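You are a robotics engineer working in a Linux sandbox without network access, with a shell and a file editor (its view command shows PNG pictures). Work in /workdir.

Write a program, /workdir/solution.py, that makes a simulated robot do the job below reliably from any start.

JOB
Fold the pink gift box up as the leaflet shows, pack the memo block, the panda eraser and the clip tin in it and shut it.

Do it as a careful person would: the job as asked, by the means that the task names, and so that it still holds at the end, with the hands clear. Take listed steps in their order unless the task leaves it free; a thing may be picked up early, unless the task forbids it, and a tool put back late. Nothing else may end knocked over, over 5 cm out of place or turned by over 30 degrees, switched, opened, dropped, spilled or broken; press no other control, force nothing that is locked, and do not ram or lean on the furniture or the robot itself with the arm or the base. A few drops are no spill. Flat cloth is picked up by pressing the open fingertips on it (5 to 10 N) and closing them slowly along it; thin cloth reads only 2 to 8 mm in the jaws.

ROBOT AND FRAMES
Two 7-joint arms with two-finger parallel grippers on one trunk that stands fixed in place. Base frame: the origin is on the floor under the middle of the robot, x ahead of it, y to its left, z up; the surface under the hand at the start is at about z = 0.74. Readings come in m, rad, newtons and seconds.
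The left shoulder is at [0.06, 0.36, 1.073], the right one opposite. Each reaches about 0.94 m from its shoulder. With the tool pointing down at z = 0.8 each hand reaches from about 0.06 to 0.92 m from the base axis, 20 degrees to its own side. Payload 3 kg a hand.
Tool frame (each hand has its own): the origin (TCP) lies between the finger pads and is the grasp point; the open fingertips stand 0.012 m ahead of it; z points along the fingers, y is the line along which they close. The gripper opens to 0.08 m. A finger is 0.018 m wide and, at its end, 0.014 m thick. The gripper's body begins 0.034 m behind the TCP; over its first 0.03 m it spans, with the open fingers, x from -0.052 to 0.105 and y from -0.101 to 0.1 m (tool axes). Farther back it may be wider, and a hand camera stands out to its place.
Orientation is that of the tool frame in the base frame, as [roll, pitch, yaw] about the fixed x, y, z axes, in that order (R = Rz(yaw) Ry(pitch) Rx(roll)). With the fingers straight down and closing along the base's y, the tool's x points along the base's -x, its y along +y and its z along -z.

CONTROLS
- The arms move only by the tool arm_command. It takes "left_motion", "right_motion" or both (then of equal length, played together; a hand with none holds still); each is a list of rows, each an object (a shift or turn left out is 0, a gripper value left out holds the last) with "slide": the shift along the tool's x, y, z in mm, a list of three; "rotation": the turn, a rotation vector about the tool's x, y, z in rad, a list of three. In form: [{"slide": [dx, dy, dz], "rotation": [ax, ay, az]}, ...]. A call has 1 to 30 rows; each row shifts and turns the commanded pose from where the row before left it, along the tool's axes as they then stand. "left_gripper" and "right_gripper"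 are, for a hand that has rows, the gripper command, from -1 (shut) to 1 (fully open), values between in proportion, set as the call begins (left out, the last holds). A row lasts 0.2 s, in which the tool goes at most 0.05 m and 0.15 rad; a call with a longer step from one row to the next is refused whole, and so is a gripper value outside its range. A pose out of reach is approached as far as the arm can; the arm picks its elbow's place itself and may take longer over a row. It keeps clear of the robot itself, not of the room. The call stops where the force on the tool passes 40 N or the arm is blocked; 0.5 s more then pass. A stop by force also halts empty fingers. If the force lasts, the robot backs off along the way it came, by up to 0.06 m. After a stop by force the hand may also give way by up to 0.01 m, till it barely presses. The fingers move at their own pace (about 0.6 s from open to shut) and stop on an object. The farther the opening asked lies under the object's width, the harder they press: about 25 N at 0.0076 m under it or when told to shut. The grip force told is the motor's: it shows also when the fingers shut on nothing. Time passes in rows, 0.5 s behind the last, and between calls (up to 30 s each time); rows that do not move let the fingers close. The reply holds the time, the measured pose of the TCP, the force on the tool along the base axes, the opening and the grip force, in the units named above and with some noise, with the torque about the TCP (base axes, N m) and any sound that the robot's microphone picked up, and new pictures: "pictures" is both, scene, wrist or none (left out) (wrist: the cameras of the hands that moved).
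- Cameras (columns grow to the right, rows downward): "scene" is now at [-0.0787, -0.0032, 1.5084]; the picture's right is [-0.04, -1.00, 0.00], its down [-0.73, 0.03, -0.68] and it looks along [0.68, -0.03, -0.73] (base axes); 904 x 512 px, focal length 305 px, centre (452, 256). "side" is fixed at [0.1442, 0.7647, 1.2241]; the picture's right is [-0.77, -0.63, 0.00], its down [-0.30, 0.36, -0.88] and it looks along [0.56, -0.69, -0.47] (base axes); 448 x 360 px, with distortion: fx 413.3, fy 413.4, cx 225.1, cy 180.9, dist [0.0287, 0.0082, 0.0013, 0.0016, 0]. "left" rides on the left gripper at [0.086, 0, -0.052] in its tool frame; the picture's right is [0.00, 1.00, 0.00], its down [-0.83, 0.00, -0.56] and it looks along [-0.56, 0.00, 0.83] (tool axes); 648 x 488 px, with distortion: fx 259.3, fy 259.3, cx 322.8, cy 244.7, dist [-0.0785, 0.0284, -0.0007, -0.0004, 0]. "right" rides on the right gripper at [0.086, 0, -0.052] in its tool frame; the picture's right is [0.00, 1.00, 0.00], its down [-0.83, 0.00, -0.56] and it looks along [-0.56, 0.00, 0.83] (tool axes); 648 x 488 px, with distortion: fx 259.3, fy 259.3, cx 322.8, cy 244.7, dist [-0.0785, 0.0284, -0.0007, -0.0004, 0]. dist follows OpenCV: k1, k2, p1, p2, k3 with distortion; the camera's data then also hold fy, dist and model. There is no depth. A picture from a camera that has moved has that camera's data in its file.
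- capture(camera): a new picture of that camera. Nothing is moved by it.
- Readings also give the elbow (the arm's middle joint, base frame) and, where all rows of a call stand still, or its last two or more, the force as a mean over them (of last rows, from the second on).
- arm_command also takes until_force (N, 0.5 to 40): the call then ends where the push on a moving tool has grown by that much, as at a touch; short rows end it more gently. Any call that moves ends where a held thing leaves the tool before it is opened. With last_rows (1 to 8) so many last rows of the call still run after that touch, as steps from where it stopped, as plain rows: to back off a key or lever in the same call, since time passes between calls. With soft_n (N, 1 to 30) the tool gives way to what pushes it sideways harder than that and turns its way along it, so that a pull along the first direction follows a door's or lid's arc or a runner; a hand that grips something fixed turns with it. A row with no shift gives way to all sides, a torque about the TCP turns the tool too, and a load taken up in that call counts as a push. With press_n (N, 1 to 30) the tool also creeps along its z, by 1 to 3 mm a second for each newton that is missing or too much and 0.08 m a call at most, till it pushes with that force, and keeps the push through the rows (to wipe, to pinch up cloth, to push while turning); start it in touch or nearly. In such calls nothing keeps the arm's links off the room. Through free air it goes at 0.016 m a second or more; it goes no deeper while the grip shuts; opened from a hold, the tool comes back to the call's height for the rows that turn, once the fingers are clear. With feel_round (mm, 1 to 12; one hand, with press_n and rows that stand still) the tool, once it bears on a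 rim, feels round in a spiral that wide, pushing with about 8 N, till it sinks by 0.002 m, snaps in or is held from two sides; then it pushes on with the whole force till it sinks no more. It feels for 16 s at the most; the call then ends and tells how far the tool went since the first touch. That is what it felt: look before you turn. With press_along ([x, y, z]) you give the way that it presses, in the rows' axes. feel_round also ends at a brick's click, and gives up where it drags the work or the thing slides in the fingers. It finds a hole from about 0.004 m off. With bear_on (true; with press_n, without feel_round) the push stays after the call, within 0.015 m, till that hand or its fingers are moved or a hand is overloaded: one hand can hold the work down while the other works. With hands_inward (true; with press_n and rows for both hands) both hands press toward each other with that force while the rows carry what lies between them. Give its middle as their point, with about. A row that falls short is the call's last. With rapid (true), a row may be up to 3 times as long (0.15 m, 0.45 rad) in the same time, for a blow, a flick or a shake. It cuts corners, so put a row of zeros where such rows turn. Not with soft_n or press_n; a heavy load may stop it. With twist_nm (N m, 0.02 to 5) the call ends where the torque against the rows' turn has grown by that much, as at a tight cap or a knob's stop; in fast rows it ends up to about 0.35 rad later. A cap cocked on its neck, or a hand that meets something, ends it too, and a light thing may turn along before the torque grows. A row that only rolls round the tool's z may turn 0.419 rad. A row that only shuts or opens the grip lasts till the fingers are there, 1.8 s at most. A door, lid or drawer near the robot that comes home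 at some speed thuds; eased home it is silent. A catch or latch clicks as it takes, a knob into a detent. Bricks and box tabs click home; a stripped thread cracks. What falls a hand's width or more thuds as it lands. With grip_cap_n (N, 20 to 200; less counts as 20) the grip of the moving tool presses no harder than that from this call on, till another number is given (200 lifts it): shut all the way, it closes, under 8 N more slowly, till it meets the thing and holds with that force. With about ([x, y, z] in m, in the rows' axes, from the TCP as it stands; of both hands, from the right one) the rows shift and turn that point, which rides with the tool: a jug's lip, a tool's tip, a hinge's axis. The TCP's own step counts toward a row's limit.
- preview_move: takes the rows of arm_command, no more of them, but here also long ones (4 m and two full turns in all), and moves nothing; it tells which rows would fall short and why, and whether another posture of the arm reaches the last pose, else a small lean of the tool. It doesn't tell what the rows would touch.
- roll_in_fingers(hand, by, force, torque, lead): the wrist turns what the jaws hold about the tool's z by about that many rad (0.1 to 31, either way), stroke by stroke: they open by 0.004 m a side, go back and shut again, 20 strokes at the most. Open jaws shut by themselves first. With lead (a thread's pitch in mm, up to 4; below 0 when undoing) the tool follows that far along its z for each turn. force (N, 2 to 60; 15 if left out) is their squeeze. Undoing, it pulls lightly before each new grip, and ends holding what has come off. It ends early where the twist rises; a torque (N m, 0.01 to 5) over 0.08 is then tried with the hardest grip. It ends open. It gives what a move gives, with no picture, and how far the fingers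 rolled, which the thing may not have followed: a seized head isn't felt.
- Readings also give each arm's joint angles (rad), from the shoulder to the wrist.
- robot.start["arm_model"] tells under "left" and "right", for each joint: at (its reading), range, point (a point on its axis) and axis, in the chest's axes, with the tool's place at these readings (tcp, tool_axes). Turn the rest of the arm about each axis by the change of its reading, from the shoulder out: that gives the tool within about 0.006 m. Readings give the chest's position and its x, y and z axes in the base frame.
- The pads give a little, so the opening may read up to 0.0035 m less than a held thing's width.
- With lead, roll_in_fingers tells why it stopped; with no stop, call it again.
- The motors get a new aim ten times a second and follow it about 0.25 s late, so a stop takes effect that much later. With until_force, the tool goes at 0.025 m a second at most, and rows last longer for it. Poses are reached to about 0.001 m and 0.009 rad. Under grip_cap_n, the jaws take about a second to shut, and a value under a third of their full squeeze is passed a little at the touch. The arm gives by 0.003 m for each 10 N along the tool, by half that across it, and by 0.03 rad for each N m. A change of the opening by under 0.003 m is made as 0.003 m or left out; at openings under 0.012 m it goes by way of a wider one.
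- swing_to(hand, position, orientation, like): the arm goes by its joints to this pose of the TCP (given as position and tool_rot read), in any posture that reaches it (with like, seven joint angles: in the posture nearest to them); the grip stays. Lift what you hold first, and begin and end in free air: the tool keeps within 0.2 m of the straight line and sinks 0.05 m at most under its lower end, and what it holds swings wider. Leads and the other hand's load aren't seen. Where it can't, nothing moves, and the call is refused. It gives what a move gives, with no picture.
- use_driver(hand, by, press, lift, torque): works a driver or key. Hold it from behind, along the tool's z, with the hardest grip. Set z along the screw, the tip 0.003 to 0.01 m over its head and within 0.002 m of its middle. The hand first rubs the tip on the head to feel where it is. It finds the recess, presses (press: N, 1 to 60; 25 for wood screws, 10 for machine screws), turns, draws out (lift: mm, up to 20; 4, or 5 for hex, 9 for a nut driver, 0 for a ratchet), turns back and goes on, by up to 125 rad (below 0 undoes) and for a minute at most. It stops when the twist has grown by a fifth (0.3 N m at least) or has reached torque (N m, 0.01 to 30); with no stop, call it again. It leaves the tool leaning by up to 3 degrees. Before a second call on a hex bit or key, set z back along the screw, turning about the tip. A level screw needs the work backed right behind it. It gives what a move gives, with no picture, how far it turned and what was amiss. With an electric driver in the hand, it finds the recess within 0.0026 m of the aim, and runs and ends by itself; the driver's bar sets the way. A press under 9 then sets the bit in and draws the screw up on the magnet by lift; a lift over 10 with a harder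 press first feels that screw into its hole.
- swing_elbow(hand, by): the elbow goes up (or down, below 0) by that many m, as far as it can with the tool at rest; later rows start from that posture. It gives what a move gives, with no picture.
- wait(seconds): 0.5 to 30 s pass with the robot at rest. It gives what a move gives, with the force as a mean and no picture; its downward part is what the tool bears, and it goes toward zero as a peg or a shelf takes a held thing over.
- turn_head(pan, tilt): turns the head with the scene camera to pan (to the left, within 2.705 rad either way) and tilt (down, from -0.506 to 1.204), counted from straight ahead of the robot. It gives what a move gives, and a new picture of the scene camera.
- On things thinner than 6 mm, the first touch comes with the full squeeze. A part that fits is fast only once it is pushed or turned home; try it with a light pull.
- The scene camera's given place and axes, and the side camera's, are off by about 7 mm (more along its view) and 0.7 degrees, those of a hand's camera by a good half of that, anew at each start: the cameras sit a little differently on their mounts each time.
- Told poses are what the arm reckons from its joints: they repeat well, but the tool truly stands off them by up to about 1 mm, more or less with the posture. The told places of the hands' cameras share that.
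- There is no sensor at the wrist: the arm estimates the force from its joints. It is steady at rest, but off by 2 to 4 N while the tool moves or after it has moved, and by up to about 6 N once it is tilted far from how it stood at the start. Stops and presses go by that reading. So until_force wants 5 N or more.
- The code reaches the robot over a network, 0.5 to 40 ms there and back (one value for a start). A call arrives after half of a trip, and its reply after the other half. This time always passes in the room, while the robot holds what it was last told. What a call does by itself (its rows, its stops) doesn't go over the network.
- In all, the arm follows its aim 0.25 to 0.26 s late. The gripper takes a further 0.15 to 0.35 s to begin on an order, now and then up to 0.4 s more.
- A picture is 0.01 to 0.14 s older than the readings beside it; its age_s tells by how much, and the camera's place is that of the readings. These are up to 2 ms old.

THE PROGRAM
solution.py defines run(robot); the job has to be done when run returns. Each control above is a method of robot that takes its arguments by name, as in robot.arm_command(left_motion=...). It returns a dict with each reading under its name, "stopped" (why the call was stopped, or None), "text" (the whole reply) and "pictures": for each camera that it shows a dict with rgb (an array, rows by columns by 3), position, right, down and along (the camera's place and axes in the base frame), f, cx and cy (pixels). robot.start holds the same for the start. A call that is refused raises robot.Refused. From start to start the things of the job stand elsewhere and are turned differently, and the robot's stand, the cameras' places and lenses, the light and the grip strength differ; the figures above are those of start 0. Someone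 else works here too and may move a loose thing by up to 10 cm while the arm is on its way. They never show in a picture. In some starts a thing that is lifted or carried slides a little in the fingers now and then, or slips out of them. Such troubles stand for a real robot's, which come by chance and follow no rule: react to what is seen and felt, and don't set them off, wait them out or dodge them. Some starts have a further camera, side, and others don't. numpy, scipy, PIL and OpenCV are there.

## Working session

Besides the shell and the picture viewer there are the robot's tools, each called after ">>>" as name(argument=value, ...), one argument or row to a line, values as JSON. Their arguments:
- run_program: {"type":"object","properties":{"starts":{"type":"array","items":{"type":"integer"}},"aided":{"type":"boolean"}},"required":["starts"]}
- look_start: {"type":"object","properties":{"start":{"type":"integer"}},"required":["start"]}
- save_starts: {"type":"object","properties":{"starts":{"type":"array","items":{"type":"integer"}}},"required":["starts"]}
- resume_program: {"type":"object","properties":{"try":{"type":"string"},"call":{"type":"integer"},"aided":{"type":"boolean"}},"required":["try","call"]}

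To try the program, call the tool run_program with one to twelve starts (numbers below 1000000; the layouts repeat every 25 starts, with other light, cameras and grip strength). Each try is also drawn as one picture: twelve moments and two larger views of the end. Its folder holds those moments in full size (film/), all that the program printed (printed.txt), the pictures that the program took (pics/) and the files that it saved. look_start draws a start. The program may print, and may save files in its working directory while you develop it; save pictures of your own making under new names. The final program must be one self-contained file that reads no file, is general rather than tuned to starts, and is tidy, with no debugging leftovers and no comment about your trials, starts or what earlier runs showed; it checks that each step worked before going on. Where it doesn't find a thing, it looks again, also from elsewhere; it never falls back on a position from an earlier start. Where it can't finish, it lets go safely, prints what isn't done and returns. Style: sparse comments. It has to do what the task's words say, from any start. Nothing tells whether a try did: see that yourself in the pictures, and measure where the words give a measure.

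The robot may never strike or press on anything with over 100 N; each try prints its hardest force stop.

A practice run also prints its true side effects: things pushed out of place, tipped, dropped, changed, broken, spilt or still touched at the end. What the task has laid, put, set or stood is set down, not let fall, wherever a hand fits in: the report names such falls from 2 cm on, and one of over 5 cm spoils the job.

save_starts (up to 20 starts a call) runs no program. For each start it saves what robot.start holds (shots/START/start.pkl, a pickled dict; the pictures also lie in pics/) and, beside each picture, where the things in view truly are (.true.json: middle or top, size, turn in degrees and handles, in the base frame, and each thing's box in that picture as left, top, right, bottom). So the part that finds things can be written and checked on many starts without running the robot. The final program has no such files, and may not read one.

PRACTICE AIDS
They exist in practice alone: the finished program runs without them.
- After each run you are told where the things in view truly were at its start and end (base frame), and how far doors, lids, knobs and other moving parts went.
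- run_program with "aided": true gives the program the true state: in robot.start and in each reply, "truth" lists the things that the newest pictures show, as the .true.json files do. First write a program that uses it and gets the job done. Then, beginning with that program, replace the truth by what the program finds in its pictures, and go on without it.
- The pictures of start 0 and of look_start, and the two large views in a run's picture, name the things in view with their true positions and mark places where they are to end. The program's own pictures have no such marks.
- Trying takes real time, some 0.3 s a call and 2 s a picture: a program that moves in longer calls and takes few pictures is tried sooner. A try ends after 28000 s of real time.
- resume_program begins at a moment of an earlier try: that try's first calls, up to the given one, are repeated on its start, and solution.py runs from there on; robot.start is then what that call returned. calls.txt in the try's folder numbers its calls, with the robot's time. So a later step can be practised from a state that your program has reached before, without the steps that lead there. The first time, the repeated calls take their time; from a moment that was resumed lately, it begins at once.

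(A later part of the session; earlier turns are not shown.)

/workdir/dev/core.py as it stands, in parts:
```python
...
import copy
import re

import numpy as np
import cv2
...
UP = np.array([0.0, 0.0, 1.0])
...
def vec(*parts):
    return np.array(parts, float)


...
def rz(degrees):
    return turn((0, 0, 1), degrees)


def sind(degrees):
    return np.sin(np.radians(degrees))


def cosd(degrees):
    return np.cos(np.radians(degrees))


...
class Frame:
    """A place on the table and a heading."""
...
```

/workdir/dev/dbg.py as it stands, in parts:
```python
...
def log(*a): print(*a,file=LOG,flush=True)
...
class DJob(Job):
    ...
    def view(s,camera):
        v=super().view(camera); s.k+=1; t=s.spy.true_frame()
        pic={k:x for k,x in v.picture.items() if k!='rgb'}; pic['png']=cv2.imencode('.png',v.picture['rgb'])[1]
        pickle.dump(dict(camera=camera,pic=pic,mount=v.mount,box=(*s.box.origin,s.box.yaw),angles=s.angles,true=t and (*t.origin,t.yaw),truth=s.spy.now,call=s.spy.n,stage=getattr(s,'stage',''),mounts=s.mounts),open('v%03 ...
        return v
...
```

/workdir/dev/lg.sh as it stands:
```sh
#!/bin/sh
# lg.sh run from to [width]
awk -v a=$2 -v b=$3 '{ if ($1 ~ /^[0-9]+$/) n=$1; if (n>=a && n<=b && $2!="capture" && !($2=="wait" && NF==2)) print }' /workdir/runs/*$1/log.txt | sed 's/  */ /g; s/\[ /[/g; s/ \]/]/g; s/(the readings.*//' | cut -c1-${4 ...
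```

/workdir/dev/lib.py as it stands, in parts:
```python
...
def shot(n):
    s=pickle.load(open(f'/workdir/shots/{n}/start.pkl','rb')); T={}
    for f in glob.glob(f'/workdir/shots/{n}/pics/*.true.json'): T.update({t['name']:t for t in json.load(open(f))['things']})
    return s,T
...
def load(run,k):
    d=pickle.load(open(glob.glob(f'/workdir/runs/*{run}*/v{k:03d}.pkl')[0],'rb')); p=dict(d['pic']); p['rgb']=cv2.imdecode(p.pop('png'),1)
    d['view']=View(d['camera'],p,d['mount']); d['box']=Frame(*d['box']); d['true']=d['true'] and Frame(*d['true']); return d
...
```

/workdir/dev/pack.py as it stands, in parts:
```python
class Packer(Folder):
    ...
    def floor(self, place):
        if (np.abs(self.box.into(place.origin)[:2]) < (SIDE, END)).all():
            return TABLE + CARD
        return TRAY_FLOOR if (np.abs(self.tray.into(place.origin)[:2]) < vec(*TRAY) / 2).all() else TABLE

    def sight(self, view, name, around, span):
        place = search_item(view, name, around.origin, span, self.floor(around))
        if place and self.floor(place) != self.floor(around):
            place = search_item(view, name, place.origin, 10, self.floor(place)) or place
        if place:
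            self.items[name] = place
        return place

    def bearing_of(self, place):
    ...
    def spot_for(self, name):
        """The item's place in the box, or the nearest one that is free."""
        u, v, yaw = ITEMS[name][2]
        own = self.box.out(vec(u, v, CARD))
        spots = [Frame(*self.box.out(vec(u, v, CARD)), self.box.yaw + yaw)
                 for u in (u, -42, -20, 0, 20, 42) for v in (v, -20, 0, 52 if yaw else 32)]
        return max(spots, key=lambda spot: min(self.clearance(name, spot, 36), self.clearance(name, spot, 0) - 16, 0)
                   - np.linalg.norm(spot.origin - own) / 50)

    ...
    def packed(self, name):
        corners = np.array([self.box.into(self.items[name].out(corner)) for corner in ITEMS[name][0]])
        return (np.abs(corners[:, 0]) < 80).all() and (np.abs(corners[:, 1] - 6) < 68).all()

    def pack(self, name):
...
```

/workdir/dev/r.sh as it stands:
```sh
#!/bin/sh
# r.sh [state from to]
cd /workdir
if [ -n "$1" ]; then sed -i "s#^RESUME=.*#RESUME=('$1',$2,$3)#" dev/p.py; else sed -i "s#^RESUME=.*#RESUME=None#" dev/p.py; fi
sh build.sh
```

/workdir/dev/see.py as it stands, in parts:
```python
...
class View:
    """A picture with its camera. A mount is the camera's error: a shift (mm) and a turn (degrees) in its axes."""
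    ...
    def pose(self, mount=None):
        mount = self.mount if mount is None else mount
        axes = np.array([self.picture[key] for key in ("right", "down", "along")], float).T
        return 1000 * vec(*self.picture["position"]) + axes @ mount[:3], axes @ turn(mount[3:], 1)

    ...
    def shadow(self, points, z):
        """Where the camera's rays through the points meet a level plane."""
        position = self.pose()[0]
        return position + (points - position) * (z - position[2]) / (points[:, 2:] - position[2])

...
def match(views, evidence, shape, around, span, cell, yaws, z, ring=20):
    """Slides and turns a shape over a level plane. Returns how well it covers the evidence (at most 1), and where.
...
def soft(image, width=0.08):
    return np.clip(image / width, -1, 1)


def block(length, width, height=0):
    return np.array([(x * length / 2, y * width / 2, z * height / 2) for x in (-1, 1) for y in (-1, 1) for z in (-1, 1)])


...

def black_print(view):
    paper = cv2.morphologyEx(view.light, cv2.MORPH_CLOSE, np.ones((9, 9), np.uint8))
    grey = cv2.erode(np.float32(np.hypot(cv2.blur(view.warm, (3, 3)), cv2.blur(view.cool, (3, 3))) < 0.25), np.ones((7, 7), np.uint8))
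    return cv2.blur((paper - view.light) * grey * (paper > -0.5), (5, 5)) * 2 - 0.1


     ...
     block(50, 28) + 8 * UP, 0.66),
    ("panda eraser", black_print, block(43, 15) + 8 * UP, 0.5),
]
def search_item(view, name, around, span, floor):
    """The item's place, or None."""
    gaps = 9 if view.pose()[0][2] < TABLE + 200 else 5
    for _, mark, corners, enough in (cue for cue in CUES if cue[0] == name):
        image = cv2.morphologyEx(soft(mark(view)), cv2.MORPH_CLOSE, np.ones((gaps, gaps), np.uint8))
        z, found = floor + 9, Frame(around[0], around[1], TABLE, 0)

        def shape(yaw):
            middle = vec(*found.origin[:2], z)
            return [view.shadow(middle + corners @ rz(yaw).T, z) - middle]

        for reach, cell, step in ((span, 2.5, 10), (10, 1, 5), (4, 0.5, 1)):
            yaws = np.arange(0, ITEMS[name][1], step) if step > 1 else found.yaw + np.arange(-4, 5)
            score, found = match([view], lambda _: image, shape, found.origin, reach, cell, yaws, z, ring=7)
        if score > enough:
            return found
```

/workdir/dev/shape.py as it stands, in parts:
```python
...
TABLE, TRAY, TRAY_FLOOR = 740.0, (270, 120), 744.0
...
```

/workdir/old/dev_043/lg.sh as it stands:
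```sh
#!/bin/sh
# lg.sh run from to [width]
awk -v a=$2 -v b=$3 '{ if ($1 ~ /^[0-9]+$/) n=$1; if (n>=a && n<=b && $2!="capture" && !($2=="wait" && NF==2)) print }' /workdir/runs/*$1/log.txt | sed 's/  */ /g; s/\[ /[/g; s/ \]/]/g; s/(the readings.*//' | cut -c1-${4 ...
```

View /workdir/pics/a.png

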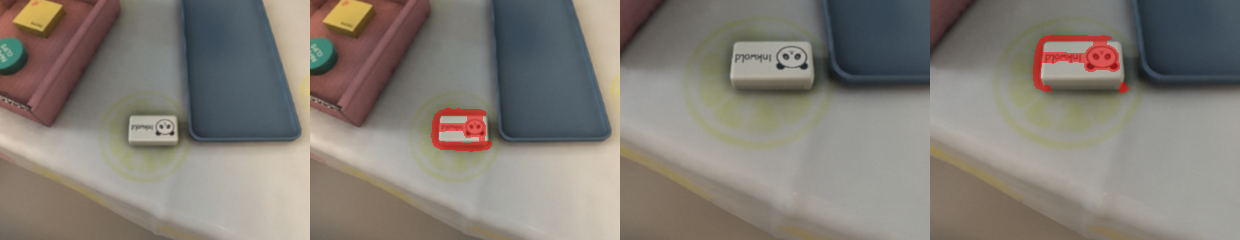

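```bash
cd /workdir; python3 - <<'E'
p='/workdir/dev/see.py'; s=open(p).read()
a=s.index('def black_print'); b=s.index('DISC = ')
s=s[:a]+'''def white_in_shadow(view):
    """White that is brighter than its surroundings, as a white thing on the cloth is within its shadow."""
    around = cv2.GaussianBlur(view.light, (0, 0), 3000 / (view.pose()[0][2] - TABLE))
    return np.minimum(np.minimum(view.light - around - 0.02, view.light + 0.55), 0.22 - np.hypot(view.warm, view.cool))


'''+s[b:]
s=s.replace('("panda eraser", black_print, block(43, 15) + 8 * UP, 0.5),','("panda eraser", white_in_shadow, block(50, 28) + 8 * UP, 0.66),')
open(p,'w').write(s)
E
python3 dev/t10.py 042_start0 042_start12 045_start0 | cut -d'|' -f1,4,5 | cut -c5- | awk '{printf "%-58s%s", $0, (NR%2?"":"\n")}' | head -24
```

```text
start0 v35 h278 | 0.95 -2,2 -1° | 0.95 -2,2 0°            start0 v36 h152 | 0.93 -1,1 -1° | 0.93 -1,1 -1°           
start0 v37 h278 | 0.44 x | 0.44 x                         start0 v38 h279 | 0.66 -0,2 -1° | 0.60 -0,2 -1°           
start0 v39 h153 | 0.40 x | 0.45 x                         start0 v40 h278 | 0.54 x | 0.55 x                         
start0 v41 h278 | 0.43 x | 0.52 x                         start0 v42 h279 | 0.95 -1,2 0° | 0.95 -1,2 0°             
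start0 v43 h153 | 0.92 -3,-0 0° | 0.94 -3,0 0°            start0 v44 h278 | 0.91 -3,0 -1° | 0.91 -3,0 -1°           
start12 v29 h280 | 0.82 0,-0 0° | 0.80 -0,0 0°            start12 v30 h155 | 0.92 1,-1 1° | 0.93 1,-1 1°            
start12 v31 h280 | 0.36 x | 0.42 x                        start12 v32 h280 | 0.72 1,1 2° | 0.67 1,1 2°              
start12 v33 h155 | 0.65 1,0 0° | 0.61 1,0 1°              start12 v34 h281 | 0.42 x | 0.50 x                        
start12 v35 h281 | 0.92 0,-1 0° | 0.93 0,-0 1°            start12 v36 h155 | 0.89 2,-2 0° | 0.92 2,-2 0°            
start12 v37 h281 | 0.91 0,1 -1° | 0.93 0,1 -1°            start0 v1 h279 | 0.95 -2,2 0° | 0.95 -2,2 0°              
start0 v2 h153 | 0.91 -2,-0 0° | 0.94 -2,-0 0°            start0 v3 h279 | 0.45 x | 0.81 -3,-0 -1°                  
start0 v4 h149 | 0.44 x | 0.76 -4,-2 0°                   start0 v5 h279 | 0.44 x | 0.80 -3,0 0°                    
start0 v6 h149 | 0.48 x | 0.73 -5,-3 -1°                  start0 v7 h278 | 0.45 2,-6 1° | 0.65 0,-3 1°              
start0 v8 h148 | 0.42 x | 0.47 x                          start0 v9 h278 | 0.67 -1,-3 -2° | 0.75 -1,-2 -1°          
start0 v10 h148 | 0.44 x | 0.74 -4,-2 1°                  start0 v11 h279 | 0.44 x | 0.80 -4,0 -1°                  
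start0 v12 h279 | 0.44 x | 0.81 -4,0 -1°                  start0 v13 h148 | 0.44 x | 0.74 -5,-3 -1°                 
start0 v14 h278 | 0.44 x | 0.81 -4,0 0°                   start0 v15 h278 | 0.44 x | 0.82 -4,0 0°                   
start0 v16 h148 | 0.43 x | 0.73 -5,-3 -1°                 start0 v17 h278 | 0.44 x | 0.82 -4,0 -1°                  
start0 v18 h278 | 0.44 x | 0.81 -4,0 -1°                  start0 v19 h148 | 0.42 x | 0.73 -5,-3 -2°                 
start0 v20 h278 | 0.44 x | 0.82 -4,0 0°                   start0 v21 h278 | 0.44 x | 0.82 -4,0 0°                   
start0 v22 h148 | 0.41 x | 0.73 -5,-3 -2°                 start0 v23 h279 | 0.44 x | 0.82 -4,0 0°                   
start0 v24 h278 | 0.44 x | 0.82 -4,0 0°                   start0 v25 h148 | 0.41 x | 0.73 -5,-3 -1°                 
start0 v26 h279 | 0.44 x | 0.81 -4,0 -1°                  start0 v27 h279 | 0.44 x | 0.82 -4,0 0°                   
start0 v28 h148 | 0.38 x | 0.73 -5,-3 -2°                 start0 v29 h278 | 0.43 x | 0.81 -4,0 -1°                  
```

```bash
cd /workdir; python3 - <<'E'
p='/workdir/dev/see.py'; s=open(p).read()
a=s.index('def white_in_shadow')
s=s[:a]+'''def yellow(view):
    return np.minimum(-view.cool - 0.22, 0.25 - np.abs(view.warm))


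def teal(view):
    return -view.warm - np.abs(view.cool) - 0.17


def white(view):
    """White that is brighter than its surroundings, as a thing on the cloth is within its own shadow."""
    around = cv2.GaussianBlur(view.light, (0, 0), 3000 / (view.pose()[0][2] - TABLE))
    return np.minimum(np.minimum(view.light - around - 0.02, view.light + 0.9), 0.24 - np.hypot(view.warm, view.cool))


# The corners of what shows in its colour, the turn that leaves it the same, the score that counts as found,
# and its place and turn in the box.
Item = namedtuple("Item", "corners period colour enough place")
DISC = np.array([(24.5 * cosd(a), 24.5 * sind(a), z) for a in range(0, 360, 15) for z in (-9, 9)])
ITEMS = {
    "memo block": Item(block(50, 50, 18), 90, yellow, 0.68, (36, 16, 0)),
    "clip tin": Item(DISC, 1, teal, 0.5, (-36, 16, 0)),
    "panda eraser": Item(block(50, 28) + 8 * UP, 180, white, 0.6, (0, -35, 90)),
}


def search_item(view, item, around, span, floor):
    """How well the item's best place fits, and that place."""
    gaps = 9 if view.pose()[0][2] < TABLE + 200 else 5
    image = cv2.morphologyEx(soft(item.colour(view)), cv2.MORPH_CLOSE, np.ones((gaps, gaps), np.uint8))
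    z, found = floor + 9, Frame(around[0], around[1], TABLE, 0)

    def shape(yaw):
        middle = vec(*found.origin[:2], z)
        return [view.shadow(middle + item.corners @ rz(yaw).T, z) - middle]

    for reach, cell, step in ((span, 2.5, 10), (10, 1, 5), (4, 0.5, 1)):
        yaws = np.arange(0, item.period, step) if step > 1 else found.yaw + np.arange(-4, 5)
        score, found = match([view], lambda _: image, shape, found.origin, reach, cell, yaws, z, ring=7)
    return score, found
'''
open(p,'w').write(s)
p='/workdir/dev/core.py'; s=open(p).read()
s=s.replace('import re\n','import re\nfrom collections import namedtuple\n'); open(p,'w').write(s)
p='/workdir/dev/pack.py'; s=open(p).read()
s=s.replace('''        place = search_item(view, name, around.origin, span, self.floor(around))
        if place and self.floor(place) != self.floor(around):
            place = search_item(view, name, place.origin, 10, self.floor(place)) or place
        if place:
            self.items[name] = place
        return place
''','''        score, place = search_item(view, ITEMS[name], around.origin, span, self.floor(around))
        if self.floor(place) != self.floor(around):
            score, place = search_item(view, ITEMS[name], place.origin, 10, self.floor(place))
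        if score > ITEMS[name].enough:
            self.items[name] = place
            return place
''').replace('ITEMS[name][1]','ITEMS[name].period').replace('ITEMS[name][2]','ITEMS[name].place').replace('ITEMS[name][0]','ITEMS[name].corners')
open(p,'w').write(s)
E
cat > dev/t10.py <<'E'
exec(open('/workdir/dev/lib.py').read())
import re,sys
R={n:([],[],[]) for n in ITEMS}
def one(tag,v,T):
    pos,ax=v.pose(); c=pos+ax[:,2]*(749-pos[2])/ax[2,2]; c=pos+(c-pos)*0.5
    for name,item in ITEMS.items():
        sc,f=search_item(v,item,c,240,744); t=T.get(name); e=t and np.linalg.norm(f.origin[:2]-1000*vec(*t['centre'][:2]))
        R[name][0 if t and e<20 else 1].append((round(sc,2),tag))
for run in sys.argv[1:]:
    if run=='shots':
        for n in range(25):
            s,T=shot(n); one('s%d'%n,View('right',s['pictures']['right'],np.zeros(6)),T)
        continue
    for k in sorted({int(m) for m in re.findall(r'ITEM v(\d+)',open(glob.glob(f'/workdir/runs/{run}/log.txt')[0]).read())})[:14]:
        d=load(run,k); one(run[:3]+run[9:]+':%d'%k,d['view'],d['truth'])
for n,(a,b,_) in R.items(): print(n,len(a),'true',sorted(a)[:7],'\n  false',len(b),sorted(b)[-5:])
E
python3 dev/t10.py 042_start0 042_start12 045_start0 shots
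```

```text
memo block 43 true [(0.24, '04212:33'), (0.68, '0420:38'), (0.77, '0450:12'), (0.77, '0450:14'), (0.78, '0450:5'), (0.79, '04212:32'), (0.82, 's6')] 
  false 15 [(0.51, '0450:1'), (0.54, '0450:6'), (0.57, '0450:13'), (0.59, '0450:4'), (0.66, '0450:10')]
clip tin 45 true [(0.29, '0450:4'), (0.36, '0450:10'), (0.44, 's6'), (0.52, '04212:30'), (0.54, '0420:36'), (0.6, '0420:42'), (0.6, '0450:1')] 
  false 13 [(0.1, '0450:9'), (0.1, 's2'), (0.1, 's5'), (0.11, 's16'), (0.42, 's3')]
panda eraser 50 true [(0.59, '04212:33'), (0.6, '0420:38'), (0.6, 's12'), (0.64, '0450:7'), (0.65, '04212:32'), (0.66, 's3'), (0.68, 's2')] 
  false 8 [(0.52, '04212:34'), (0.52, 's16'), (0.53, '0420:40'), (0.56, '0420:41'), (0.59, '0450:8')]
```

```bash
cd /workdir; for t in 0.38 0.5; do sed -i "s/np.minimum(-view.cool - [0-9.]*, 0.25/np.minimum(-view.cool - $t, 0.25/" dev/see.py; sed 's/for name,item in ITEMS.items():/for name,item in list(ITEMS.items())[:1]:/' dev/t10.py > /tmp/t.py; python3 /tmp/t.py 042_start0 042_start12 045_start0 shots | head -2; done
```

```text
memo block 44 true [(0.38, '04212:37'), (0.4, 's15'), (0.42, '0420:36'), (0.42, '04212:34'), (0.46, 's23'), (0.54, '0420:41'), (0.54, 's12')] 
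  false 14 [(0.2, '0450:2'), (0.22, '0450:6'), (0.23, '0450:13'), (0.26, '0450:4'), (0.31, '0450:10')]
memo block 30 true [(0.13, 's7'), (0.14, '04212:32'), (0.18, '04212:30'), (0.18, 's13'), (0.18, 's21'), (0.18, 's24'), (0.19, '04212:29')] 
  false 28 [(0.13, 's15'), (0.13, 's16'), (0.13, 's18'), (0.13, 's23'), (0.13, 's3')]
```

```bash
cd /workdir; for t in 0.31 0.27; do sed -i "s/np.minimum(-view.cool - [0-9.]*, 0.25/np.minimum(-view.cool - $t, 0.25/" dev/see.py; python3 /tmp/t.py 042_start0 042_start12 045_start0 shots | head -2; done
```

```text
memo block 44 true [(0.68, '0420:38'), (0.72, '04212:37'), (0.74, '04212:32'), (0.75, '04212:34'), (0.75, 's15'), (0.76, '0420:42'), (0.76, 's23')] 
  false 14 [(0.31, '0450:2'), (0.33, '0450:6'), (0.34, '0450:13'), (0.37, '0450:4'), (0.44, '0450:10')]
memo block 43 true [(0.17, '04212:33'), (0.68, '0420:38'), (0.77, '04212:32'), (0.77, '0450:12'), (0.77, '0450:14'), (0.78, '0450:5'), (0.81, 's6')] 
  false 15 [(0.44, '0450:1'), (0.44, '0450:13'), (0.45, '0420:42'), (0.46, '0450:4'), (0.52, '0450:10')]
```

```bash
cd /workdir; sed -i "s/np.minimum(-view.cool - [0-9.]*, 0.25/np.minimum(-view.cool - 0.28, 0.25/; s/90, yellow, 0.68/90, yellow, 0.6/" dev/see.py; dev/r.sh; tail -9 solution.py
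```

```text
STAGES=[('prepare',),('fold_sides',),('fold_ears',1),('fold_ears',-1),('raise_front',),('roll_front',),('fold_lid',),('fold_back',),*[('pack',n) for n in ITEMS],('shut',)]
RESUME=None
def run(robot):
    j=DJob(robot); todo=STAGES
    if RESUME: j.restore('/workdir/runs/'+RESUME[0]); todo=STAGES[RESUME[1]:RESUME[2]]
    try:
        for s in todo: j.do(*s)
        say('all done t=%.0f'%j.spy.time)
    except (Failed,Stuck) as e: say('FAILED in',j.stage,e,'call',j.spy.n)
```

>>> run_program(
  starts=[2,4,23,20],
  aided=true,
)

```text
start 2: the program ran to its end; ended at 746 s after 387 calls; force stops 1, the hardest at 40 N; side effects: gift front is still touched; gift roll is still touched; picture: runs/046_start2/film.png
truly, at the start (base frame, m): pink gift box middle [0.626, 0.138, 0.741], turned -12.0 degrees; memo block middle [0.777, -0.133, 0.753], turned 109.0 degrees; pink gift box inside top [0.626, 0.139, 0.743], turned -12.0 degrees; panda eraser middle [0.7, -0.155, 0.752], turned 100.0 degrees; clip tin middle [0.862, -0.109, 0.753], turned 106.0 degrees; pink gift box left back ear middle [0.535, 0.266, 0.741], turned to 0.0 degrees (shut 90.0, open 0.0); pink gift box left side middle [0.512, 0.163, 0.741], turned to 0.0 degrees (shut 90.0, open 0.0); pink gift box left lid wing middle [0.567, 0.366, 0.741], turned to 0.0 degrees (shut 90.0, open 0.0); pink gift box back wall middle [0.648, 0.242, 0.741], turned to -0.0 degrees (shut 90.0, open 0.0); pink gift box lid middle [0.67, 0.34, 0.741], turned to 0.0 degrees (shut 90.0, open 0.0); pink gift box left front ear middle [0.489, 0.058, 0.741], turned to -0.0 degrees (shut 90.0, open 0.0); pink gift box inner wall middle [0.591, -0.02, 0.741], turned to 0.0 degrees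 (shut 90.0, open 0.0); pink gift box front wall middle [0.603, 0.034, 0.741], turned to -0.0 degrees (shut 90.0, open 0.0); pink gift box lid flap middle [0.69, 0.435, 0.741], turned to 0.0 degrees (shut 90.0, open 0.0); pink gift box right back ear middle [0.761, 0.216, 0.741], turned to 0.0 degrees (shut 90.0, open 0.0); pink gift box wall top middle [0.597, 0.007, 0.741], turned to -0.0 degrees (shut 90.0, open 0.0)
truly, at the end (base frame, m): pink gift box middle [0.563, 0.078, 0.742], turned 0.0 degrees; memo block middle [0.777, -0.133, 0.753], turned 109.0 degrees; pink gift box inside top [0.563, 0.08, 0.743], turned 0.0 degrees; panda eraser middle [0.7, -0.155, 0.752], turned 100.0 degrees; clip tin middle [0.862, -0.109, 0.753], turned 106.0 degrees; pink gift box wall top middle [0.563, -0.001, 0.791], turned to 81.9 degrees (shut 90.0, open 0.0); pink gift box front wall middle [0.563, -0.004, 0.766], turned to 89.5 degrees (shut 90.0, open 0.0); pink gift box inner wall middle [0.563, 0.003, 0.767], turned to 97.2 degrees (shut 90.0, open 0.0); pink gift box left front ear middle [0.501, 0.0, 0.767], turned to 89.6 degrees (shut 90.0, open 0.0); pink gift box right front ear middle [0.626, 0.0, 0.767], turned to 89.6 degrees (shut 90.0, open 0.0); pink gift box left side middle [0.471, 0.078, 0.766], turned to 88.8 degrees (shut 90.0, open 0.0); pink gift box right side middle [0.655, 0.078, 0.766], turned to 88.8 degrees (shut 90.0, open 0.0); pink gift box left back ear middle [0.499, 0.156, 0.767], turned to 91.0 degrees (shut 90.0, open 0.0); pink gift box right back ear middle [0.628, 0.156, 0.767], turned to 90.7 degrees (shut 90.0, open 0.0); pink gift box back wall middle [0.563, 0.184, 0.742], turned to -0.3 degrees (shut 90.0, open 0.0); blue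 present tray middle [0.785, -0.131, 0.746], turned 16.0 degrees
truly, parts that move: pink gift box left back ear turns from 90 (shut) to 0 (open) degrees: 0 at the start, -27.8 to 156.9 on the way, 91 at the end; pink gift box left side turns from 90 (shut) to 0 (open) degrees: 0 at the start, 0 to 147.9 on the way, 88.8 at the end; pink gift box left lid wing turns from 90 (shut) to 0 (open) degrees: 0 at the start, 0 to 156.6 on the way, 91.3 at the end; pink gift box back wall turns from 90 (shut) to 0 (open) degrees: -0 at the start, -4.8 to 1.6 on the way, -0.3 at the end; pink gift box lid turns from 90 (shut) to 0 (open) degrees: 0 at the start, -0.7 to 3.7 on the way, -0.2 at the end; pink gift box left front ear turns from 90 (shut) to 0 (open) degrees: -0 at the start, -27.7 to 157.6 on the way, 89.6 at the end; pink gift box inner wall turns from 90 (shut) to 0 (open) degrees: 0 at the start, 0 to 107.5 on the way, 97.2 at the end; pink gift box front wall turns from 90 (shut) to 0 (open) degrees: -0 at the start, -0.4 to 90.6 on the way, 89.5 at the end
HARD at call 263
RETREAT Stuck('stopped in row 8 (right hand): the force on the tool passed its limit at 40 N (the  call 263
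FAILED in fold_back the back wall stays flat call 387

start 4: the program crashed; ended at 813 s after 432 calls; force stops 2, the hardest at 40 N; side effects: gift memo is still touched; picture: runs/046_start4/film.png
truly, at the start (base frame, m): pink gift box middle [0.549, 0.138, 0.741], turned -31.0 degrees; memo block middle [0.637, -0.169, 0.753], turned 57.0 degrees; pink gift box inside top [0.55, 0.14, 0.743], turned -31.0 degrees; panda eraser middle [0.572, -0.122, 0.752], turned 48.0 degrees; clip tin middle [0.708, -0.22, 0.753], turned 54.0 degrees; pink gift box left side middle [0.45, 0.198, 0.741], turned to 0.0 degrees (shut 90.0, open 0.0); pink gift box left front ear middle [0.394, 0.106, 0.741], turned to -0.0 degrees (shut 90.0, open 0.0); pink gift box front wall middle [0.494, 0.047, 0.741], turned to -0.0 degrees (shut 90.0, open 0.0); pink gift box left back ear middle [0.505, 0.289, 0.741], turned to 0.0 degrees (shut 90.0, open 0.0); blue present tray middle [0.643, -0.173, 0.746], turned -36.0 degrees; pink gift box back wall middle [0.604, 0.229, 0.741], turned to -0.0 degrees (shut 90.0, open 0.0); pink gift box wall top middle [0.48, 0.023, 0.741], turned to -0.0 degrees (shut 90.0, open 0.0); pink gift box inner wall middle [0.466, 0.0, 0.741], turned to 0.0 degrees (shut 90.0, open 0.0); pink gift box right side middle [0.649, 0.078, 0.741], turned to 0.0 degrees (shut 90.0, open 0.0); pink gift box right front ear middle [0.593, -0.014, 0.741], turned to -0.0 degrees (shut 90.0, open 0.0); pink gift box right back ear middle [0.703, 0.169, 0.741], turned to 0.0 degrees (shut 90.0, open 0.0)
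truly, at the end (base frame, m): pink gift box middle [0.568, 0.086, 0.741], turned 0.0 degrees; memo block middle [0.636, -0.168, 0.816], turned 58.0 degrees; pink gift box inside top [0.568, 0.088, 0.743], turned 0.0 degrees; panda eraser middle [0.572, -0.122, 0.752], turned 48.0 degrees; clip tin middle [0.708, -0.22, 0.753], turned 54.0 degrees; blue present tray middle [0.643, -0.173, 0.746], turned -36.0 degrees; pink gift box lid flap middle [0.566, 0.331, 0.88], turned to 55.0 degrees (shut 90.0, open 0.0); pink gift box right front ear middle [0.631, 0.008, 0.767], turned to 89.6 degrees (shut 90.0, open 0.0); pink gift box wall top middle [0.568, 0.008, 0.791], turned to 79.9 degrees (shut 90.0, open 0.0); pink gift box front wall middle [0.568, 0.004, 0.766], turned to 89.5 degrees (shut 90.0, open 0.0); pink gift box inner wall middle [0.568, 0.012, 0.768], turned to 99.1 degrees (shut 90.0, open 0.0); pink gift box left front ear middle [0.505, 0.007, 0.767], turned to 89.6 degrees (shut 90.0, open 0.0); pink gift box lid middle [0.566, 0.27, 0.815], turned to -0.3 degrees (shut 90.0, open 0.0); pink gift box left lid wing middle [0.48, 0.26, 0.832], turned to 91.7 degrees (shut 90.0, open 0.0); pink gift box right lid wing middle [0.652, 0.262, 0.832], turned to 94.1 degrees (shut 90.0, open 0.0); pink gift box right side middle [0.66, 0.087, 0.766], turned to 88.7 degrees (shut 90.0, open 0.0)
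truly, parts that move: pink gift box left side turns from 90 (shut) to 0 (open) degrees: 0 at the start, 0 to 148.3 on the way, 88.7 at the end; pink gift box left front ear turns from 90 (shut) to 0 (open) degrees: -0 at the start, -27.8 to 157.3 on the way, 89.6 at the end; pink gift box front wall turns from 90 (shut) to 0 (open) degrees: -0 at the start, -0.5 to 90.6 on the way, 89.5 at the end; pink gift box left back ear turns from 90 (shut) to 0 (open) degrees: 0 at the start, -28 to 156 on the way, 90.4 at the end; pink gift box back wall turns from 90 (shut) to 0 (open) degrees: -0 at the start, -8.6 to 36.2 on the way, 36.1 at the end; pink gift box wall top turns from 90 (shut) to 0 (open) degrees: -0 at the start, -0.5 to 98.2 on the way, 79.9 at the end; pink gift box inner wall turns from 90 (shut) to 0 (open) degrees: 0 at the start, 0 to 109.8 on the way, 99.1 at the end; pink gift box right side turns from 90 (shut) to 0 (open) degrees: 0 at the start, 0 to 148.5 on the way, 88.7 at the end
HARD at call 321
RETREAT Stuck('stopped in row 6 (left hand): the force on the tool passed its limit at 40 N (the r call 321
HARD at call 339
RETREAT Stuck('stopped in row 5 (left hand): the force on the tool passed its limit at 40 N (the r call 339
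Traceback (most recent call last):
  File "solution.py", line 1334, in run
    for s in todo: j.do(*s)
                   ~~~~^^^^
  File "solution.py", line 1319, in do
    s.stage=name; log('STAGE',name,a,'call',s.spy.n,'t=%.0f'%s.spy.time); getattr(s,name)(*a); log('DONE',name,'edge',s.edge,'goal',s.goal.origin[:2],'tray',s.tray_reach())
                                                                          ~~~~~~~~~~~~~~~^^^^
  File "solution.py", line 1082, in pack
    self.persist(act, is_in, f"the {name} isn't in the box", tries=7)
    ~~~~~~~~~~~~^^^^^^^^^^^^^^^^^^^^^^^^^^^^^^^^^^^^^^^^^^^^^^^^^^^^^
  File "solution.py", line 580, in persist
    act(attempt)
    ~~~^^^^^^^^^
  File "solution.py", line 1070, in act
    spot = self.spot_for(name)
  File "solution.py", line 1019, in spot_for
    for u in (u, -42, -20, 0, 20, 42) for v in (v, -20, 0, 52 if yaw else 32)]
                                                ^
UnboundLocalError: cannot access local variable 'v' where it is not associated with a value

start 23: the program ran to its end; ended at 717 s after 367 calls; force stops 0; side effects: gift front is still touched; gift roll is still touched; picture: runs/046_start23/film.png
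truly, at the start (base frame, m): pink gift box middle [0.714, 0.175, 0.741], turned 25.0 degrees; memo block middle [0.73, -0.17, 0.753], turned -26.0 degrees; pink gift box inside top [0.713, 0.176, 0.743], turned 25.0 degrees; panda eraser middle [0.769, -0.1, 0.752], turned -35.0 degrees; clip tin middle [0.687, -0.246, 0.753], turned -29.0 degrees; pink gift box left back ear middle [0.564, 0.221, 0.741], turned to 0.0 degrees (shut 90.0, open 0.0); pink gift box left lid wing middle [0.528, 0.32, 0.741], turned to 0.0 degrees (shut 90.0, open 0.0); pink gift box left side middle [0.609, 0.125, 0.741], turned to 0.0 degrees (shut 90.0, open 0.0); pink gift box back wall middle [0.669, 0.271, 0.741], turned to -0.0 degrees (shut 90.0, open 0.0); pink gift box lid middle [0.625, 0.362, 0.741], turned to -0.0 degrees (shut 90.0, open 0.0); pink gift box left front ear middle [0.655, 0.028, 0.741], turned to -0.0 degrees (shut 90.0, open 0.0); pink gift box lid flap middle [0.584, 0.45, 0.741], turned to 0.0 degrees (shut 90.0, open 0.0); blue present tray middle [0.726, -0.177, 0.746], turned -119.0 degrees; pink gift box front wall middle [0.759, 0.079, 0.741], turned to -0.0 degrees (shut 90.0, open 0.0); pink gift box right back ear middle [0.774, 0.32, 0.741], turned to 0.0 degrees (shut 90.0, open 0.0); pink gift box right lid wing middle [0.72, 0.41, 0.741], turned to 0.0 degrees (shut 90.0, open 0.0)
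truly, at the end (base frame, m): pink gift box middle [0.66, 0.089, 0.742], turned 0.0 degrees; memo block middle [0.73, -0.17, 0.753], turned -26.0 degrees; pink gift box inside top [0.66, 0.091, 0.743], turned 0.0 degrees; panda eraser middle [0.769, -0.1, 0.752], turned -35.0 degrees; clip tin middle [0.687, -0.246, 0.753], turned -29.0 degrees; pink gift box wall top middle [0.661, 0.011, 0.791], turned to 80.7 degrees (shut 90.0, open 0.0); pink gift box inner wall middle [0.661, 0.014, 0.767], turned to 98.3 degrees (shut 90.0, open 0.0); pink gift box front wall middle [0.661, 0.007, 0.766], turned to 89.5 degrees (shut 90.0, open 0.0); pink gift box left front ear middle [0.598, 0.01, 0.767], turned to 89.6 degrees (shut 90.0, open 0.0); pink gift box right front ear middle [0.723, 0.011, 0.767], turned to 89.6 degrees (shut 90.0, open 0.0); pink gift box left side middle [0.568, 0.089, 0.766], turned to 88.8 degrees (shut 90.0, open 0.0); pink gift box right side middle [0.752, 0.089, 0.766], turned to 88.8 degrees (shut 90.0, open 0.0); pink gift box left back ear middle [0.596, 0.166, 0.767], turned to 91.9 degrees (shut 90.0, open 0.0); pink gift box right back ear middle [0.725, 0.166, 0.767], turned to 92.5 degrees (shut 90.0, open 0.0); pink gift box back wall middle [0.66, 0.195, 0.742], turned to -0.0 degrees (shut 90.0, open 0.0); blue present tray middle [0.726, -0.177, 0.746], turned -119.0 degrees
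truly, parts that move: pink gift box left back ear turns from 90 (shut) to 0 (open) degrees: 0 at the start, -26.2 to 158.3 on the way, 91.9 at the end; pink gift box left lid wing turns from 90 (shut) to 0 (open) degrees: 0 at the start, -1.5 to 151.2 on the way, 87.9 at the end; pink gift box left side turns from 90 (shut) to 0 (open) degrees: 0 at the start, 0 to 147.3 on the way, 88.8 at the end; pink gift box back wall turns from 90 (shut) to 0 (open) degrees: -0 at the start, -4.7 to 1.4 on the way, -0 at the end; pink gift box lid turns from 90 (shut) to 0 (open) degrees: -0 at the start, -0.7 to 3.6 on the way, -0.1 at the end; pink gift box left front ear turns from 90 (shut) to 0 (open) degrees: -0 at the start, -25.8 to 157.7 on the way, 89.6 at the end; pink gift box lid flap turns from 90 (shut) to 0 (open) degrees: 0 at the start, 0 to 99.9 on the way, 16.5 at the end; pink gift box front wall turns from 90 (shut) to 0 (open) degrees: -0 at the start, -1.1 to 90.7 on the way, 89.5 at the end
FAILED in fold_back the back wall stays flat call 367

start 20: the program ran to its end; ended at 534 s after 277 calls; force stops 1, the hardest at 40 N; side effects: none; picture: runs/046_start20/film.png
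truly, at the start (base frame, m): pink gift box middle [0.603, 0.234, 0.741], turned 3.0 degrees; memo block middle [0.542, -0.084, 0.753], turned 78.0 degrees; pink gift box inside top [0.603, 0.236, 0.743], turned 3.0 degrees; panda eraser middle [0.465, -0.064, 0.752], turned 69.0 degrees; clip tin middle [0.627, -0.107, 0.753], turned 75.0 degrees; pink gift box left side middle [0.487, 0.229, 0.741], turned to 0.0 degrees (shut 90.0, open 0.0); pink gift box left back ear middle [0.482, 0.335, 0.741], turned to 0.0 degrees (shut 90.0, open 0.0); blue present tray middle [0.55, -0.086, 0.746], turned -15.0 degrees; pink gift box left front ear middle [0.492, 0.122, 0.741], turned to -0.0 degrees (shut 90.0, open 0.0); pink gift box left lid wing middle [0.487, 0.44, 0.741], turned to 0.0 degrees (shut 90.0, open 0.0); pink gift box back wall middle [0.598, 0.341, 0.741], turned to -0.0 degrees (shut 90.0, open 0.0); pink gift box front wall middle [0.608, 0.128, 0.741], turned to -0.0 degrees (shut 90.0, open 0.0); pink gift box lid middle [0.593, 0.442, 0.741], turned to 0.0 degrees (shut 90.0, open 0.0); pink gift box wall top middle [0.61, 0.1, 0.741], turned to -0.0 degrees (shut 90.0, open 0.0); pink gift box inner wall middle [0.611, 0.073, 0.741], turned to 0.0 degrees (shut 90.0, open 0.0); pink gift box right side middle [0.719, 0.24, 0.741], turned to 0.0 degrees (shut 90.0, open 0.0)
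truly, at the end (base frame, m): pink gift box middle [0.567, 0.232, 0.742], turned 0.0 degrees; memo block middle [0.542, -0.084, 0.753], turned 78.0 degrees; pink gift box inside top [0.567, 0.233, 0.743], turned 0.0 degrees; panda eraser middle [0.465, -0.064, 0.752], turned 69.0 degrees; clip tin middle [0.627, -0.107, 0.753], turned 75.0 degrees; pink gift box inner wall middle [0.566, 0.138, 0.802], turned to 31.1 degrees (shut 90.0, open 0.0); pink gift box lid middle [0.567, 0.439, 0.741], turned to 0.0 degrees (shut 90.0, open 0.0); pink gift box wall top middle [0.566, 0.119, 0.782], turned to 56.4 degrees (shut 90.0, open 0.0); pink gift box back wall middle [0.567, 0.338, 0.742], turned to -0.1 degrees (shut 90.0, open 0.0); pink gift box right back ear middle [0.632, 0.309, 0.768], turned to 92.4 degrees (shut 90.0, open 0.0); pink gift box left back ear middle [0.501, 0.309, 0.768], turned to 91.3 degrees (shut 90.0, open 0.0); pink gift box right lid wing middle [0.673, 0.442, 0.742], turned to 0.3 degrees (shut 90.0, open 0.0); pink gift box front wall middle [0.566, 0.134, 0.76], turned to 49.6 degrees (shut 90.0, open 0.0); pink gift box left lid wing middle [0.461, 0.442, 0.742], turned to 0.3 degrees (shut 90.0, open 0.0); pink gift box left front ear middle [0.503, 0.154, 0.768], turned to 91.6 degrees (shut 90.0, open 0.0); pink gift box right front ear middle [0.63, 0.154, 0.768], turned to 91.2 degrees (shut 90.0, open 0.0)
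truly, parts that move: pink gift box left side turns from 90 (shut) to 0 (open) degrees: 0 at the start, 0 to 148.2 on the way, 86.6 at the end; pink gift box left back ear turns from 90 (shut) to 0 (open) degrees: 0 at the start, -27.8 to 157.1 on the way, 91.3 at the end; pink gift box left front ear turns from 90 (shut) to 0 (open) degrees: -0 at the start, -27.8 to 157.5 on the way, 91.6 at the end; pink gift box left lid wing turns from 90 (shut) to 0 (open) degrees: 0 at the start, 0 to 0.3 on the way, 0.3 at the end; pink gift box back wall turns from 90 (shut) to 0 (open) degrees: -0 at the start, -1.4 to 1.2 on the way, -0.1 at the end; pink gift box front wall turns from 90 (shut) to 0 (open) degrees: -0 at the start, -0.3 to 90.6 on the way, 49.6 at the end; pink gift box lid turns from 90 (shut) to 0 (open) degrees: 0 at the start, -0.2 to 0.4 on the way, 0 at the end; pink gift box wall top turns from 90 (shut) to 0 (open) degrees: -0 at the start, -0.5 to 97.8 on the way, 56.4 at the end
HARD at call 37
RETREAT Stuck('stopped in row 10 (left hand): the force on the tool passed its limit at 40 N (the  call 37
RETREAT Stuck('the inner wall jams') call 200
RETREAT Stuck('the inner wall jams') call 223
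RETREAT Stuck('the inner wall jams') call 246
RETREAT Stuck('the inner wall jams') call 269
FAILED in roll_front the tabs aren't in their slots call 277
```

```bash
cd /workdir; for s in 2 4 23 20; do grep "^STAGE" runs/046_start$s/log.txt | awk '{printf "%s:%s ", $2, $(NF-1)}'; echo; done; n=$(grep "STAGE fold_back" runs/046_start23/log.txt | awk '{print $5}'); dev/lg.sh 046_start23 $((n+14)) $((n+32)) 130 | sed 's/doubt [^]]*]//'; echo; dev/lg.sh 046_start20 194 204 130
```

```text
prepare:0 fold_sides:44 fold_ears:97 fold_ears:128 raise_front:150 roll_front:187 fold_lid:213 fold_back:303 
prepare:0 fold_sides:68 fold_ears:163 fold_ears:194 raise_front:218 roll_front:256 fold_lid:281 fold_back:395 pack:418 
prepare:0 fold_sides:45 fold_ears:97 fold_ears:128 raise_front:150 roll_front:187 fold_lid:214 fold_back:283 
prepare:0 fold_sides:28 fold_ears:97 fold_ears:128 raise_front:150 roll_front:187 
297 r [1.5 -85.3 65.1] e[1.5 0.7 6.4] F [1 1 1] w60 |o1 [0 -1 1] 0 TOUCH
298 r [1.9 -85. 65.] F [-3 -1 18] w59 |o1 [0 -1 1] 0 
299 l [-1.4 239.6 299.] F [0 1 0] w80 |o18 [0 -1 1] 0 
FIT v28 left good 189 0.78 at [655.5 90.7] -0.2  err [-1.1 -1.1] -0.3 
302 l [0.6 296.5 49.3] e[0.6 3.4 1.5] F [-2 4 4] w41 |o19 [1 0 1] 0 lf=47 lfe=90 
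303 l [0.9 295.9 50.] e[0.9 2.8 2.2] F [-1 6 8] w41/2N |o18 [1 0 1] 0 lf=48 
304 l [1.9 300.4 29.2] e[1.9 7.3 1.4] F [-1 17 4] w44/8N |o19 [3 -6 1] 0 lf=14 rfe=91 l=-1 
305 l [2.6 306.5 36.4] e[2.6 13.4 8.6] F [-5 27 20] w2/22N |o28 [6 -14 1] 0 lf=36 lfe=91 
306 l [-0.4 253.8 132.7] e[-0.4 -1.3 -1.8] F [1 2 0] w0/17N |o18 [3 -3 1] 0 lf=44 
307 l [-0. 164.5 207.] e[-0. -2.1 -0.9] F [2 0 0] w0/17N |o18 [3 -3 1] 0 
308 l [-0.6 50.7 226.1] F [3 1 0] w0/17N |o18 [3 -3 1] 0 
310 l [-0.4 208.5 153.6] e[-0.4 -1.7 -1.1] F [4 1 1] w0/17N |o19 [3 -3 1] 0 
312 l [-0.8 208.3 153.9] e[-0.8 -1.9 -0.8] F [4 0 1] w40 |o18 [3 -3 1] 0 
313 l [-0.6 173.8 182.5] e[-0.6 -2. -1.1] F [4 0 0] w40 |o18 [3 -3 1] 0 
314 l [-0.3 239.2 298.5] F [1 -1 -1] w80 |o18 [3 -3 1] 0 

194 r [0.8 -68. 34.9] e[0.8 -1.2 5.2] F [1 2 1] w31/4N |o21 [1 0 2] 0 iw=44 fw=90 rfe=91 lfe=91 stopped in row 5 (right hand): the
195 r [1.3 -67.8 33.3] e[1.3 -1. 3.6] F [-2 0 5] w31/5N |o24 [1 0 1] 0 iw=46 
196 r [1.2 -67.8 31.5] e[1.2 -1. 13.8] F [-3 -2 0] w31/3N |o24 [1 0 1] 0 iw=48 stopped in row 2 (right hand): the held thing left 
197 r [1.7 -67.4 28.2] e[1.7 -0.6 10.5] F [1 -1 -1] w31/3N |o23 [1 0 3] 0 1 iw=52 bw=1 TOUCH
198 r [-1.7 -203.5 68.9] e[-1.7 0.4 0.7] F [-2 2 0] w45 |o23 [1 0 1] 0 bw=-0 wt=56 iw=25 fw=51 
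199 r [-1. -215.5 68.5] F [-2 2 -1] w45 |o23 [1 0 1] 0 
200 r [-1.5 -214.9 69.] e[-1.5 0.8 0.6] F [-2 1 -1] w34 |o23 [1 0 1] 0 
RETREAT Stuck('the inner wall jams') call 200
201 l [8. 187.4 30.4] e[-0.1 -0.1 15.4] F [1 2 0] w80 |o3 [1 0 2] 0 
202 l [7. 187.1 148.9] F [1 1 2] w80 |o3 [1 0 2] 0 lfe=89 rfe=89 
203 r [-1.5 -215. 149.9] e[-1.5 0.7 -0.1] F [-3 1 -2] w34 |o2 [1 0 2] 0 
204 l [7.1 187.2 149.] F [1 1 2] w80 |o3 [1 0 2] 0 
```

```bash
cd /workdir; dev/lg.sh 046_start20 213 221 130; dev/lg.sh 046_start20 240 244 130;  dev/lg.sh 046_start20 262 267 130; echo; dev/lg.sh 046_start23 193 199 130; echo; dev/lg.sh 046_start2 193 198 130
```

```text
213 l [10.2 189.7 14.8] F [-5 1 21] w80 |o2 [1 9 2] 0 
214 r [-1.8 -120. 199.8] e[-1.8 0. -0.2] F [-1 1 1] w80 |o22 [1 9 2] 0 
FIT v24 right good 90 1.00 at [564. 221.2] -0.3 doubt [0.3 2.5 0.2] err [-0.6 -10.4] -0.1 
217 r [-1.2 -128. 75.9] F [-3 2 0] w45 |o25 [1 11 2] 0 
218 r [-2. -90.3 70.] e[-2. 0.5 0.2] F [-2 1 0] w44 |o23 [1 11 1] 0 iw=26 wt=62 fw=60 
219 r [-2.1 -75.4 47.2] e[-2.1 0.6 2.5] F [-4 -1 5] w45 |o22 [1 11 1] 0 wt=80 iw=34 fw=67 lfe=94 rfe=94 
220 r [-1.7 -72.1 51.6] e[-1.7 1.7 8.8] F [-8 -1 17] w40/2N |o22 [1 11 1] 0 iw=43 wt=73 fw=69 lfe=96 rfe=96 
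221 r [-1.1 -67.5 54.1] e[-1.1 2.1 14.5] ea3 F [-1 -1 2] w38/8N |o22 [2 11 1] 0 iw=60 wt=60 fw=74 lfe=100 rfe=100 ls=92 TOUCH
240 r [0.2 -125.8 72.2] F [-2 1 0] w45 |o21 [1 13 2] 0 
241 r [-0. -94.1 68.7] F [-2 0 0] w45 |o22 [1 13 1] 0 wt=61 fw=56 
242 r [0.6 -74.5 46.8] e[0.6 -1.5 2.1] F [-3 0 5] w45 |o24 [1 13 1] 0 wt=75 iw=41 fw=68 rfe=99 lfe=99 
243 r [0.8 -70.1 50.8] e[0.8 0.7 8.] F [-6 0 15] w41/3N |o23 [1 13 1] 0 wt=69 iw=49 fw=71 rfe=102 lfe=103 
244 r [1.2 -67. 55.5] e[1.2 1.1 15.9] ea5 F [-3 1 1] w35 |o24 [2 13 1] 0 wt=72 iw=45 fw=75 rfe=98 lfe=99 TOUCH
FIT v28 right good 88 1.00 at [566.1 220.5] -0.3 doubt [0.3 2.6 0.2] err [-0.4 -11.1] 0.0 
263 r [-0.2 -125.9 71.1] F [-2 1 0] w45 |o22 [1 12 1] 0 
264 r [-0.4 -94.7 68.4] F [-2 1 0] w45 |o22 [1 12 1] 0 wt=60 fw=58 
265 r [0.4 -77.6 47.] e[0.4 -0.6 2.3] F [-5 0 6] w45 |o21 [1 12 1] 0 wt=75 iw=40 fw=66 rfe=98 lfe=98 
266 r [0.9 -73. 51.2] e[0.9 1.8 8.4] F [-7 -2 17] w41/3N |o22 [1 12 1] 0 wt=69 iw=48 fw=70 rfe=101 lfe=102 
267 r [2.3 -68.7 55.6] e[2.3 1.4 16.] ea5 F [-1 1 3] w35 |o25 [1 12 1] 0 wt=72 iw=44 fw=75 rfe=98 lfe=99 rs=91 TOUCH

193 r [0.7 -69.4 44.] e[0.7 -0.8 4.4] F [0 -2 8] w34 |o21 [1 -1 1] 1 wt=98 iw=25 rs=90 
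194 r [1.2 -69.6 41.6] e[1.2 -2.8 11.9] ea2 F [0 3 4] w31 |o22 [1 0 2] 1 iw=38 wt=96 fw=88 lfe=90 rfe=90 stopped in row 4 (right h
195 r [1.6 -68.6 32.4] e[1.6 -1.8 2.7] F [-2 -3 9] w32/3N |o23 [1 0 1] 1 iw=47 wt=98 
196 r [1. -68.3 23.] e[1. -1.5 5.3] F [0 2 2] w32/2N |o24 [1 0 2] 1 iw=54 fw=89 stopped in row 4 (right h
197 r [1.4 -68.2 19.7] e[1.4 -1.4 2.] F [0 -3 6] w32/6N |o23 [1 0 1] 1 
198 r [1.6 -72.1 19.8] e[1.6 0.9 2.1] F [3 0 3] w24/20N |o23 [1 0 2] 1 iw=70 wt=91 ls=89 rs=89 
199 r [1.6 -72.1 19.7] e[1.6 0.9 2.] F [3 0 3] w24/20N |o23 [1 0 2] 1 iw=72 wt=90 

193 r [1.4 -67.9 43.8] e[1.4 0.7 4.2] F [-1 -3 8] w36 |o21 [2 0 1] 0 wt=98 iw=22 
194 r [1.8 -69.5 42.] e[1.8 -2.7 12.3] ea4 F [-2 1 4] w32 |o22 [2 0 1] 0 wt=97 iw=36 rfe=92 lfe=92 stopped in row 3 (right hand): 
195 r [1.1 -70.5 29.1] e[1.1 -3.7 -0.6] F [-2 -5 6] w24/6N |o21 [2 0 1] 0 iw=58 wt=98 lfe=92 rfe=92 
196 r [0.3 -67. 17.6] F [-1 -2 5] w32/2N |o22 [2 0 1] 0 iw=55 wt=97 rfe=91 
197 r [0.4 -71.6 17.9] F [0 4 4] w24/24N |o22 [2 0 1] 0 iw=72 fw=89 wt=90 lfe=90 rfe=90 ls=89 rs=89 
198 r [0.3 -71.7 18.] F [-1 4 3] w24/24N |o22 [2 0 2] 0 
```

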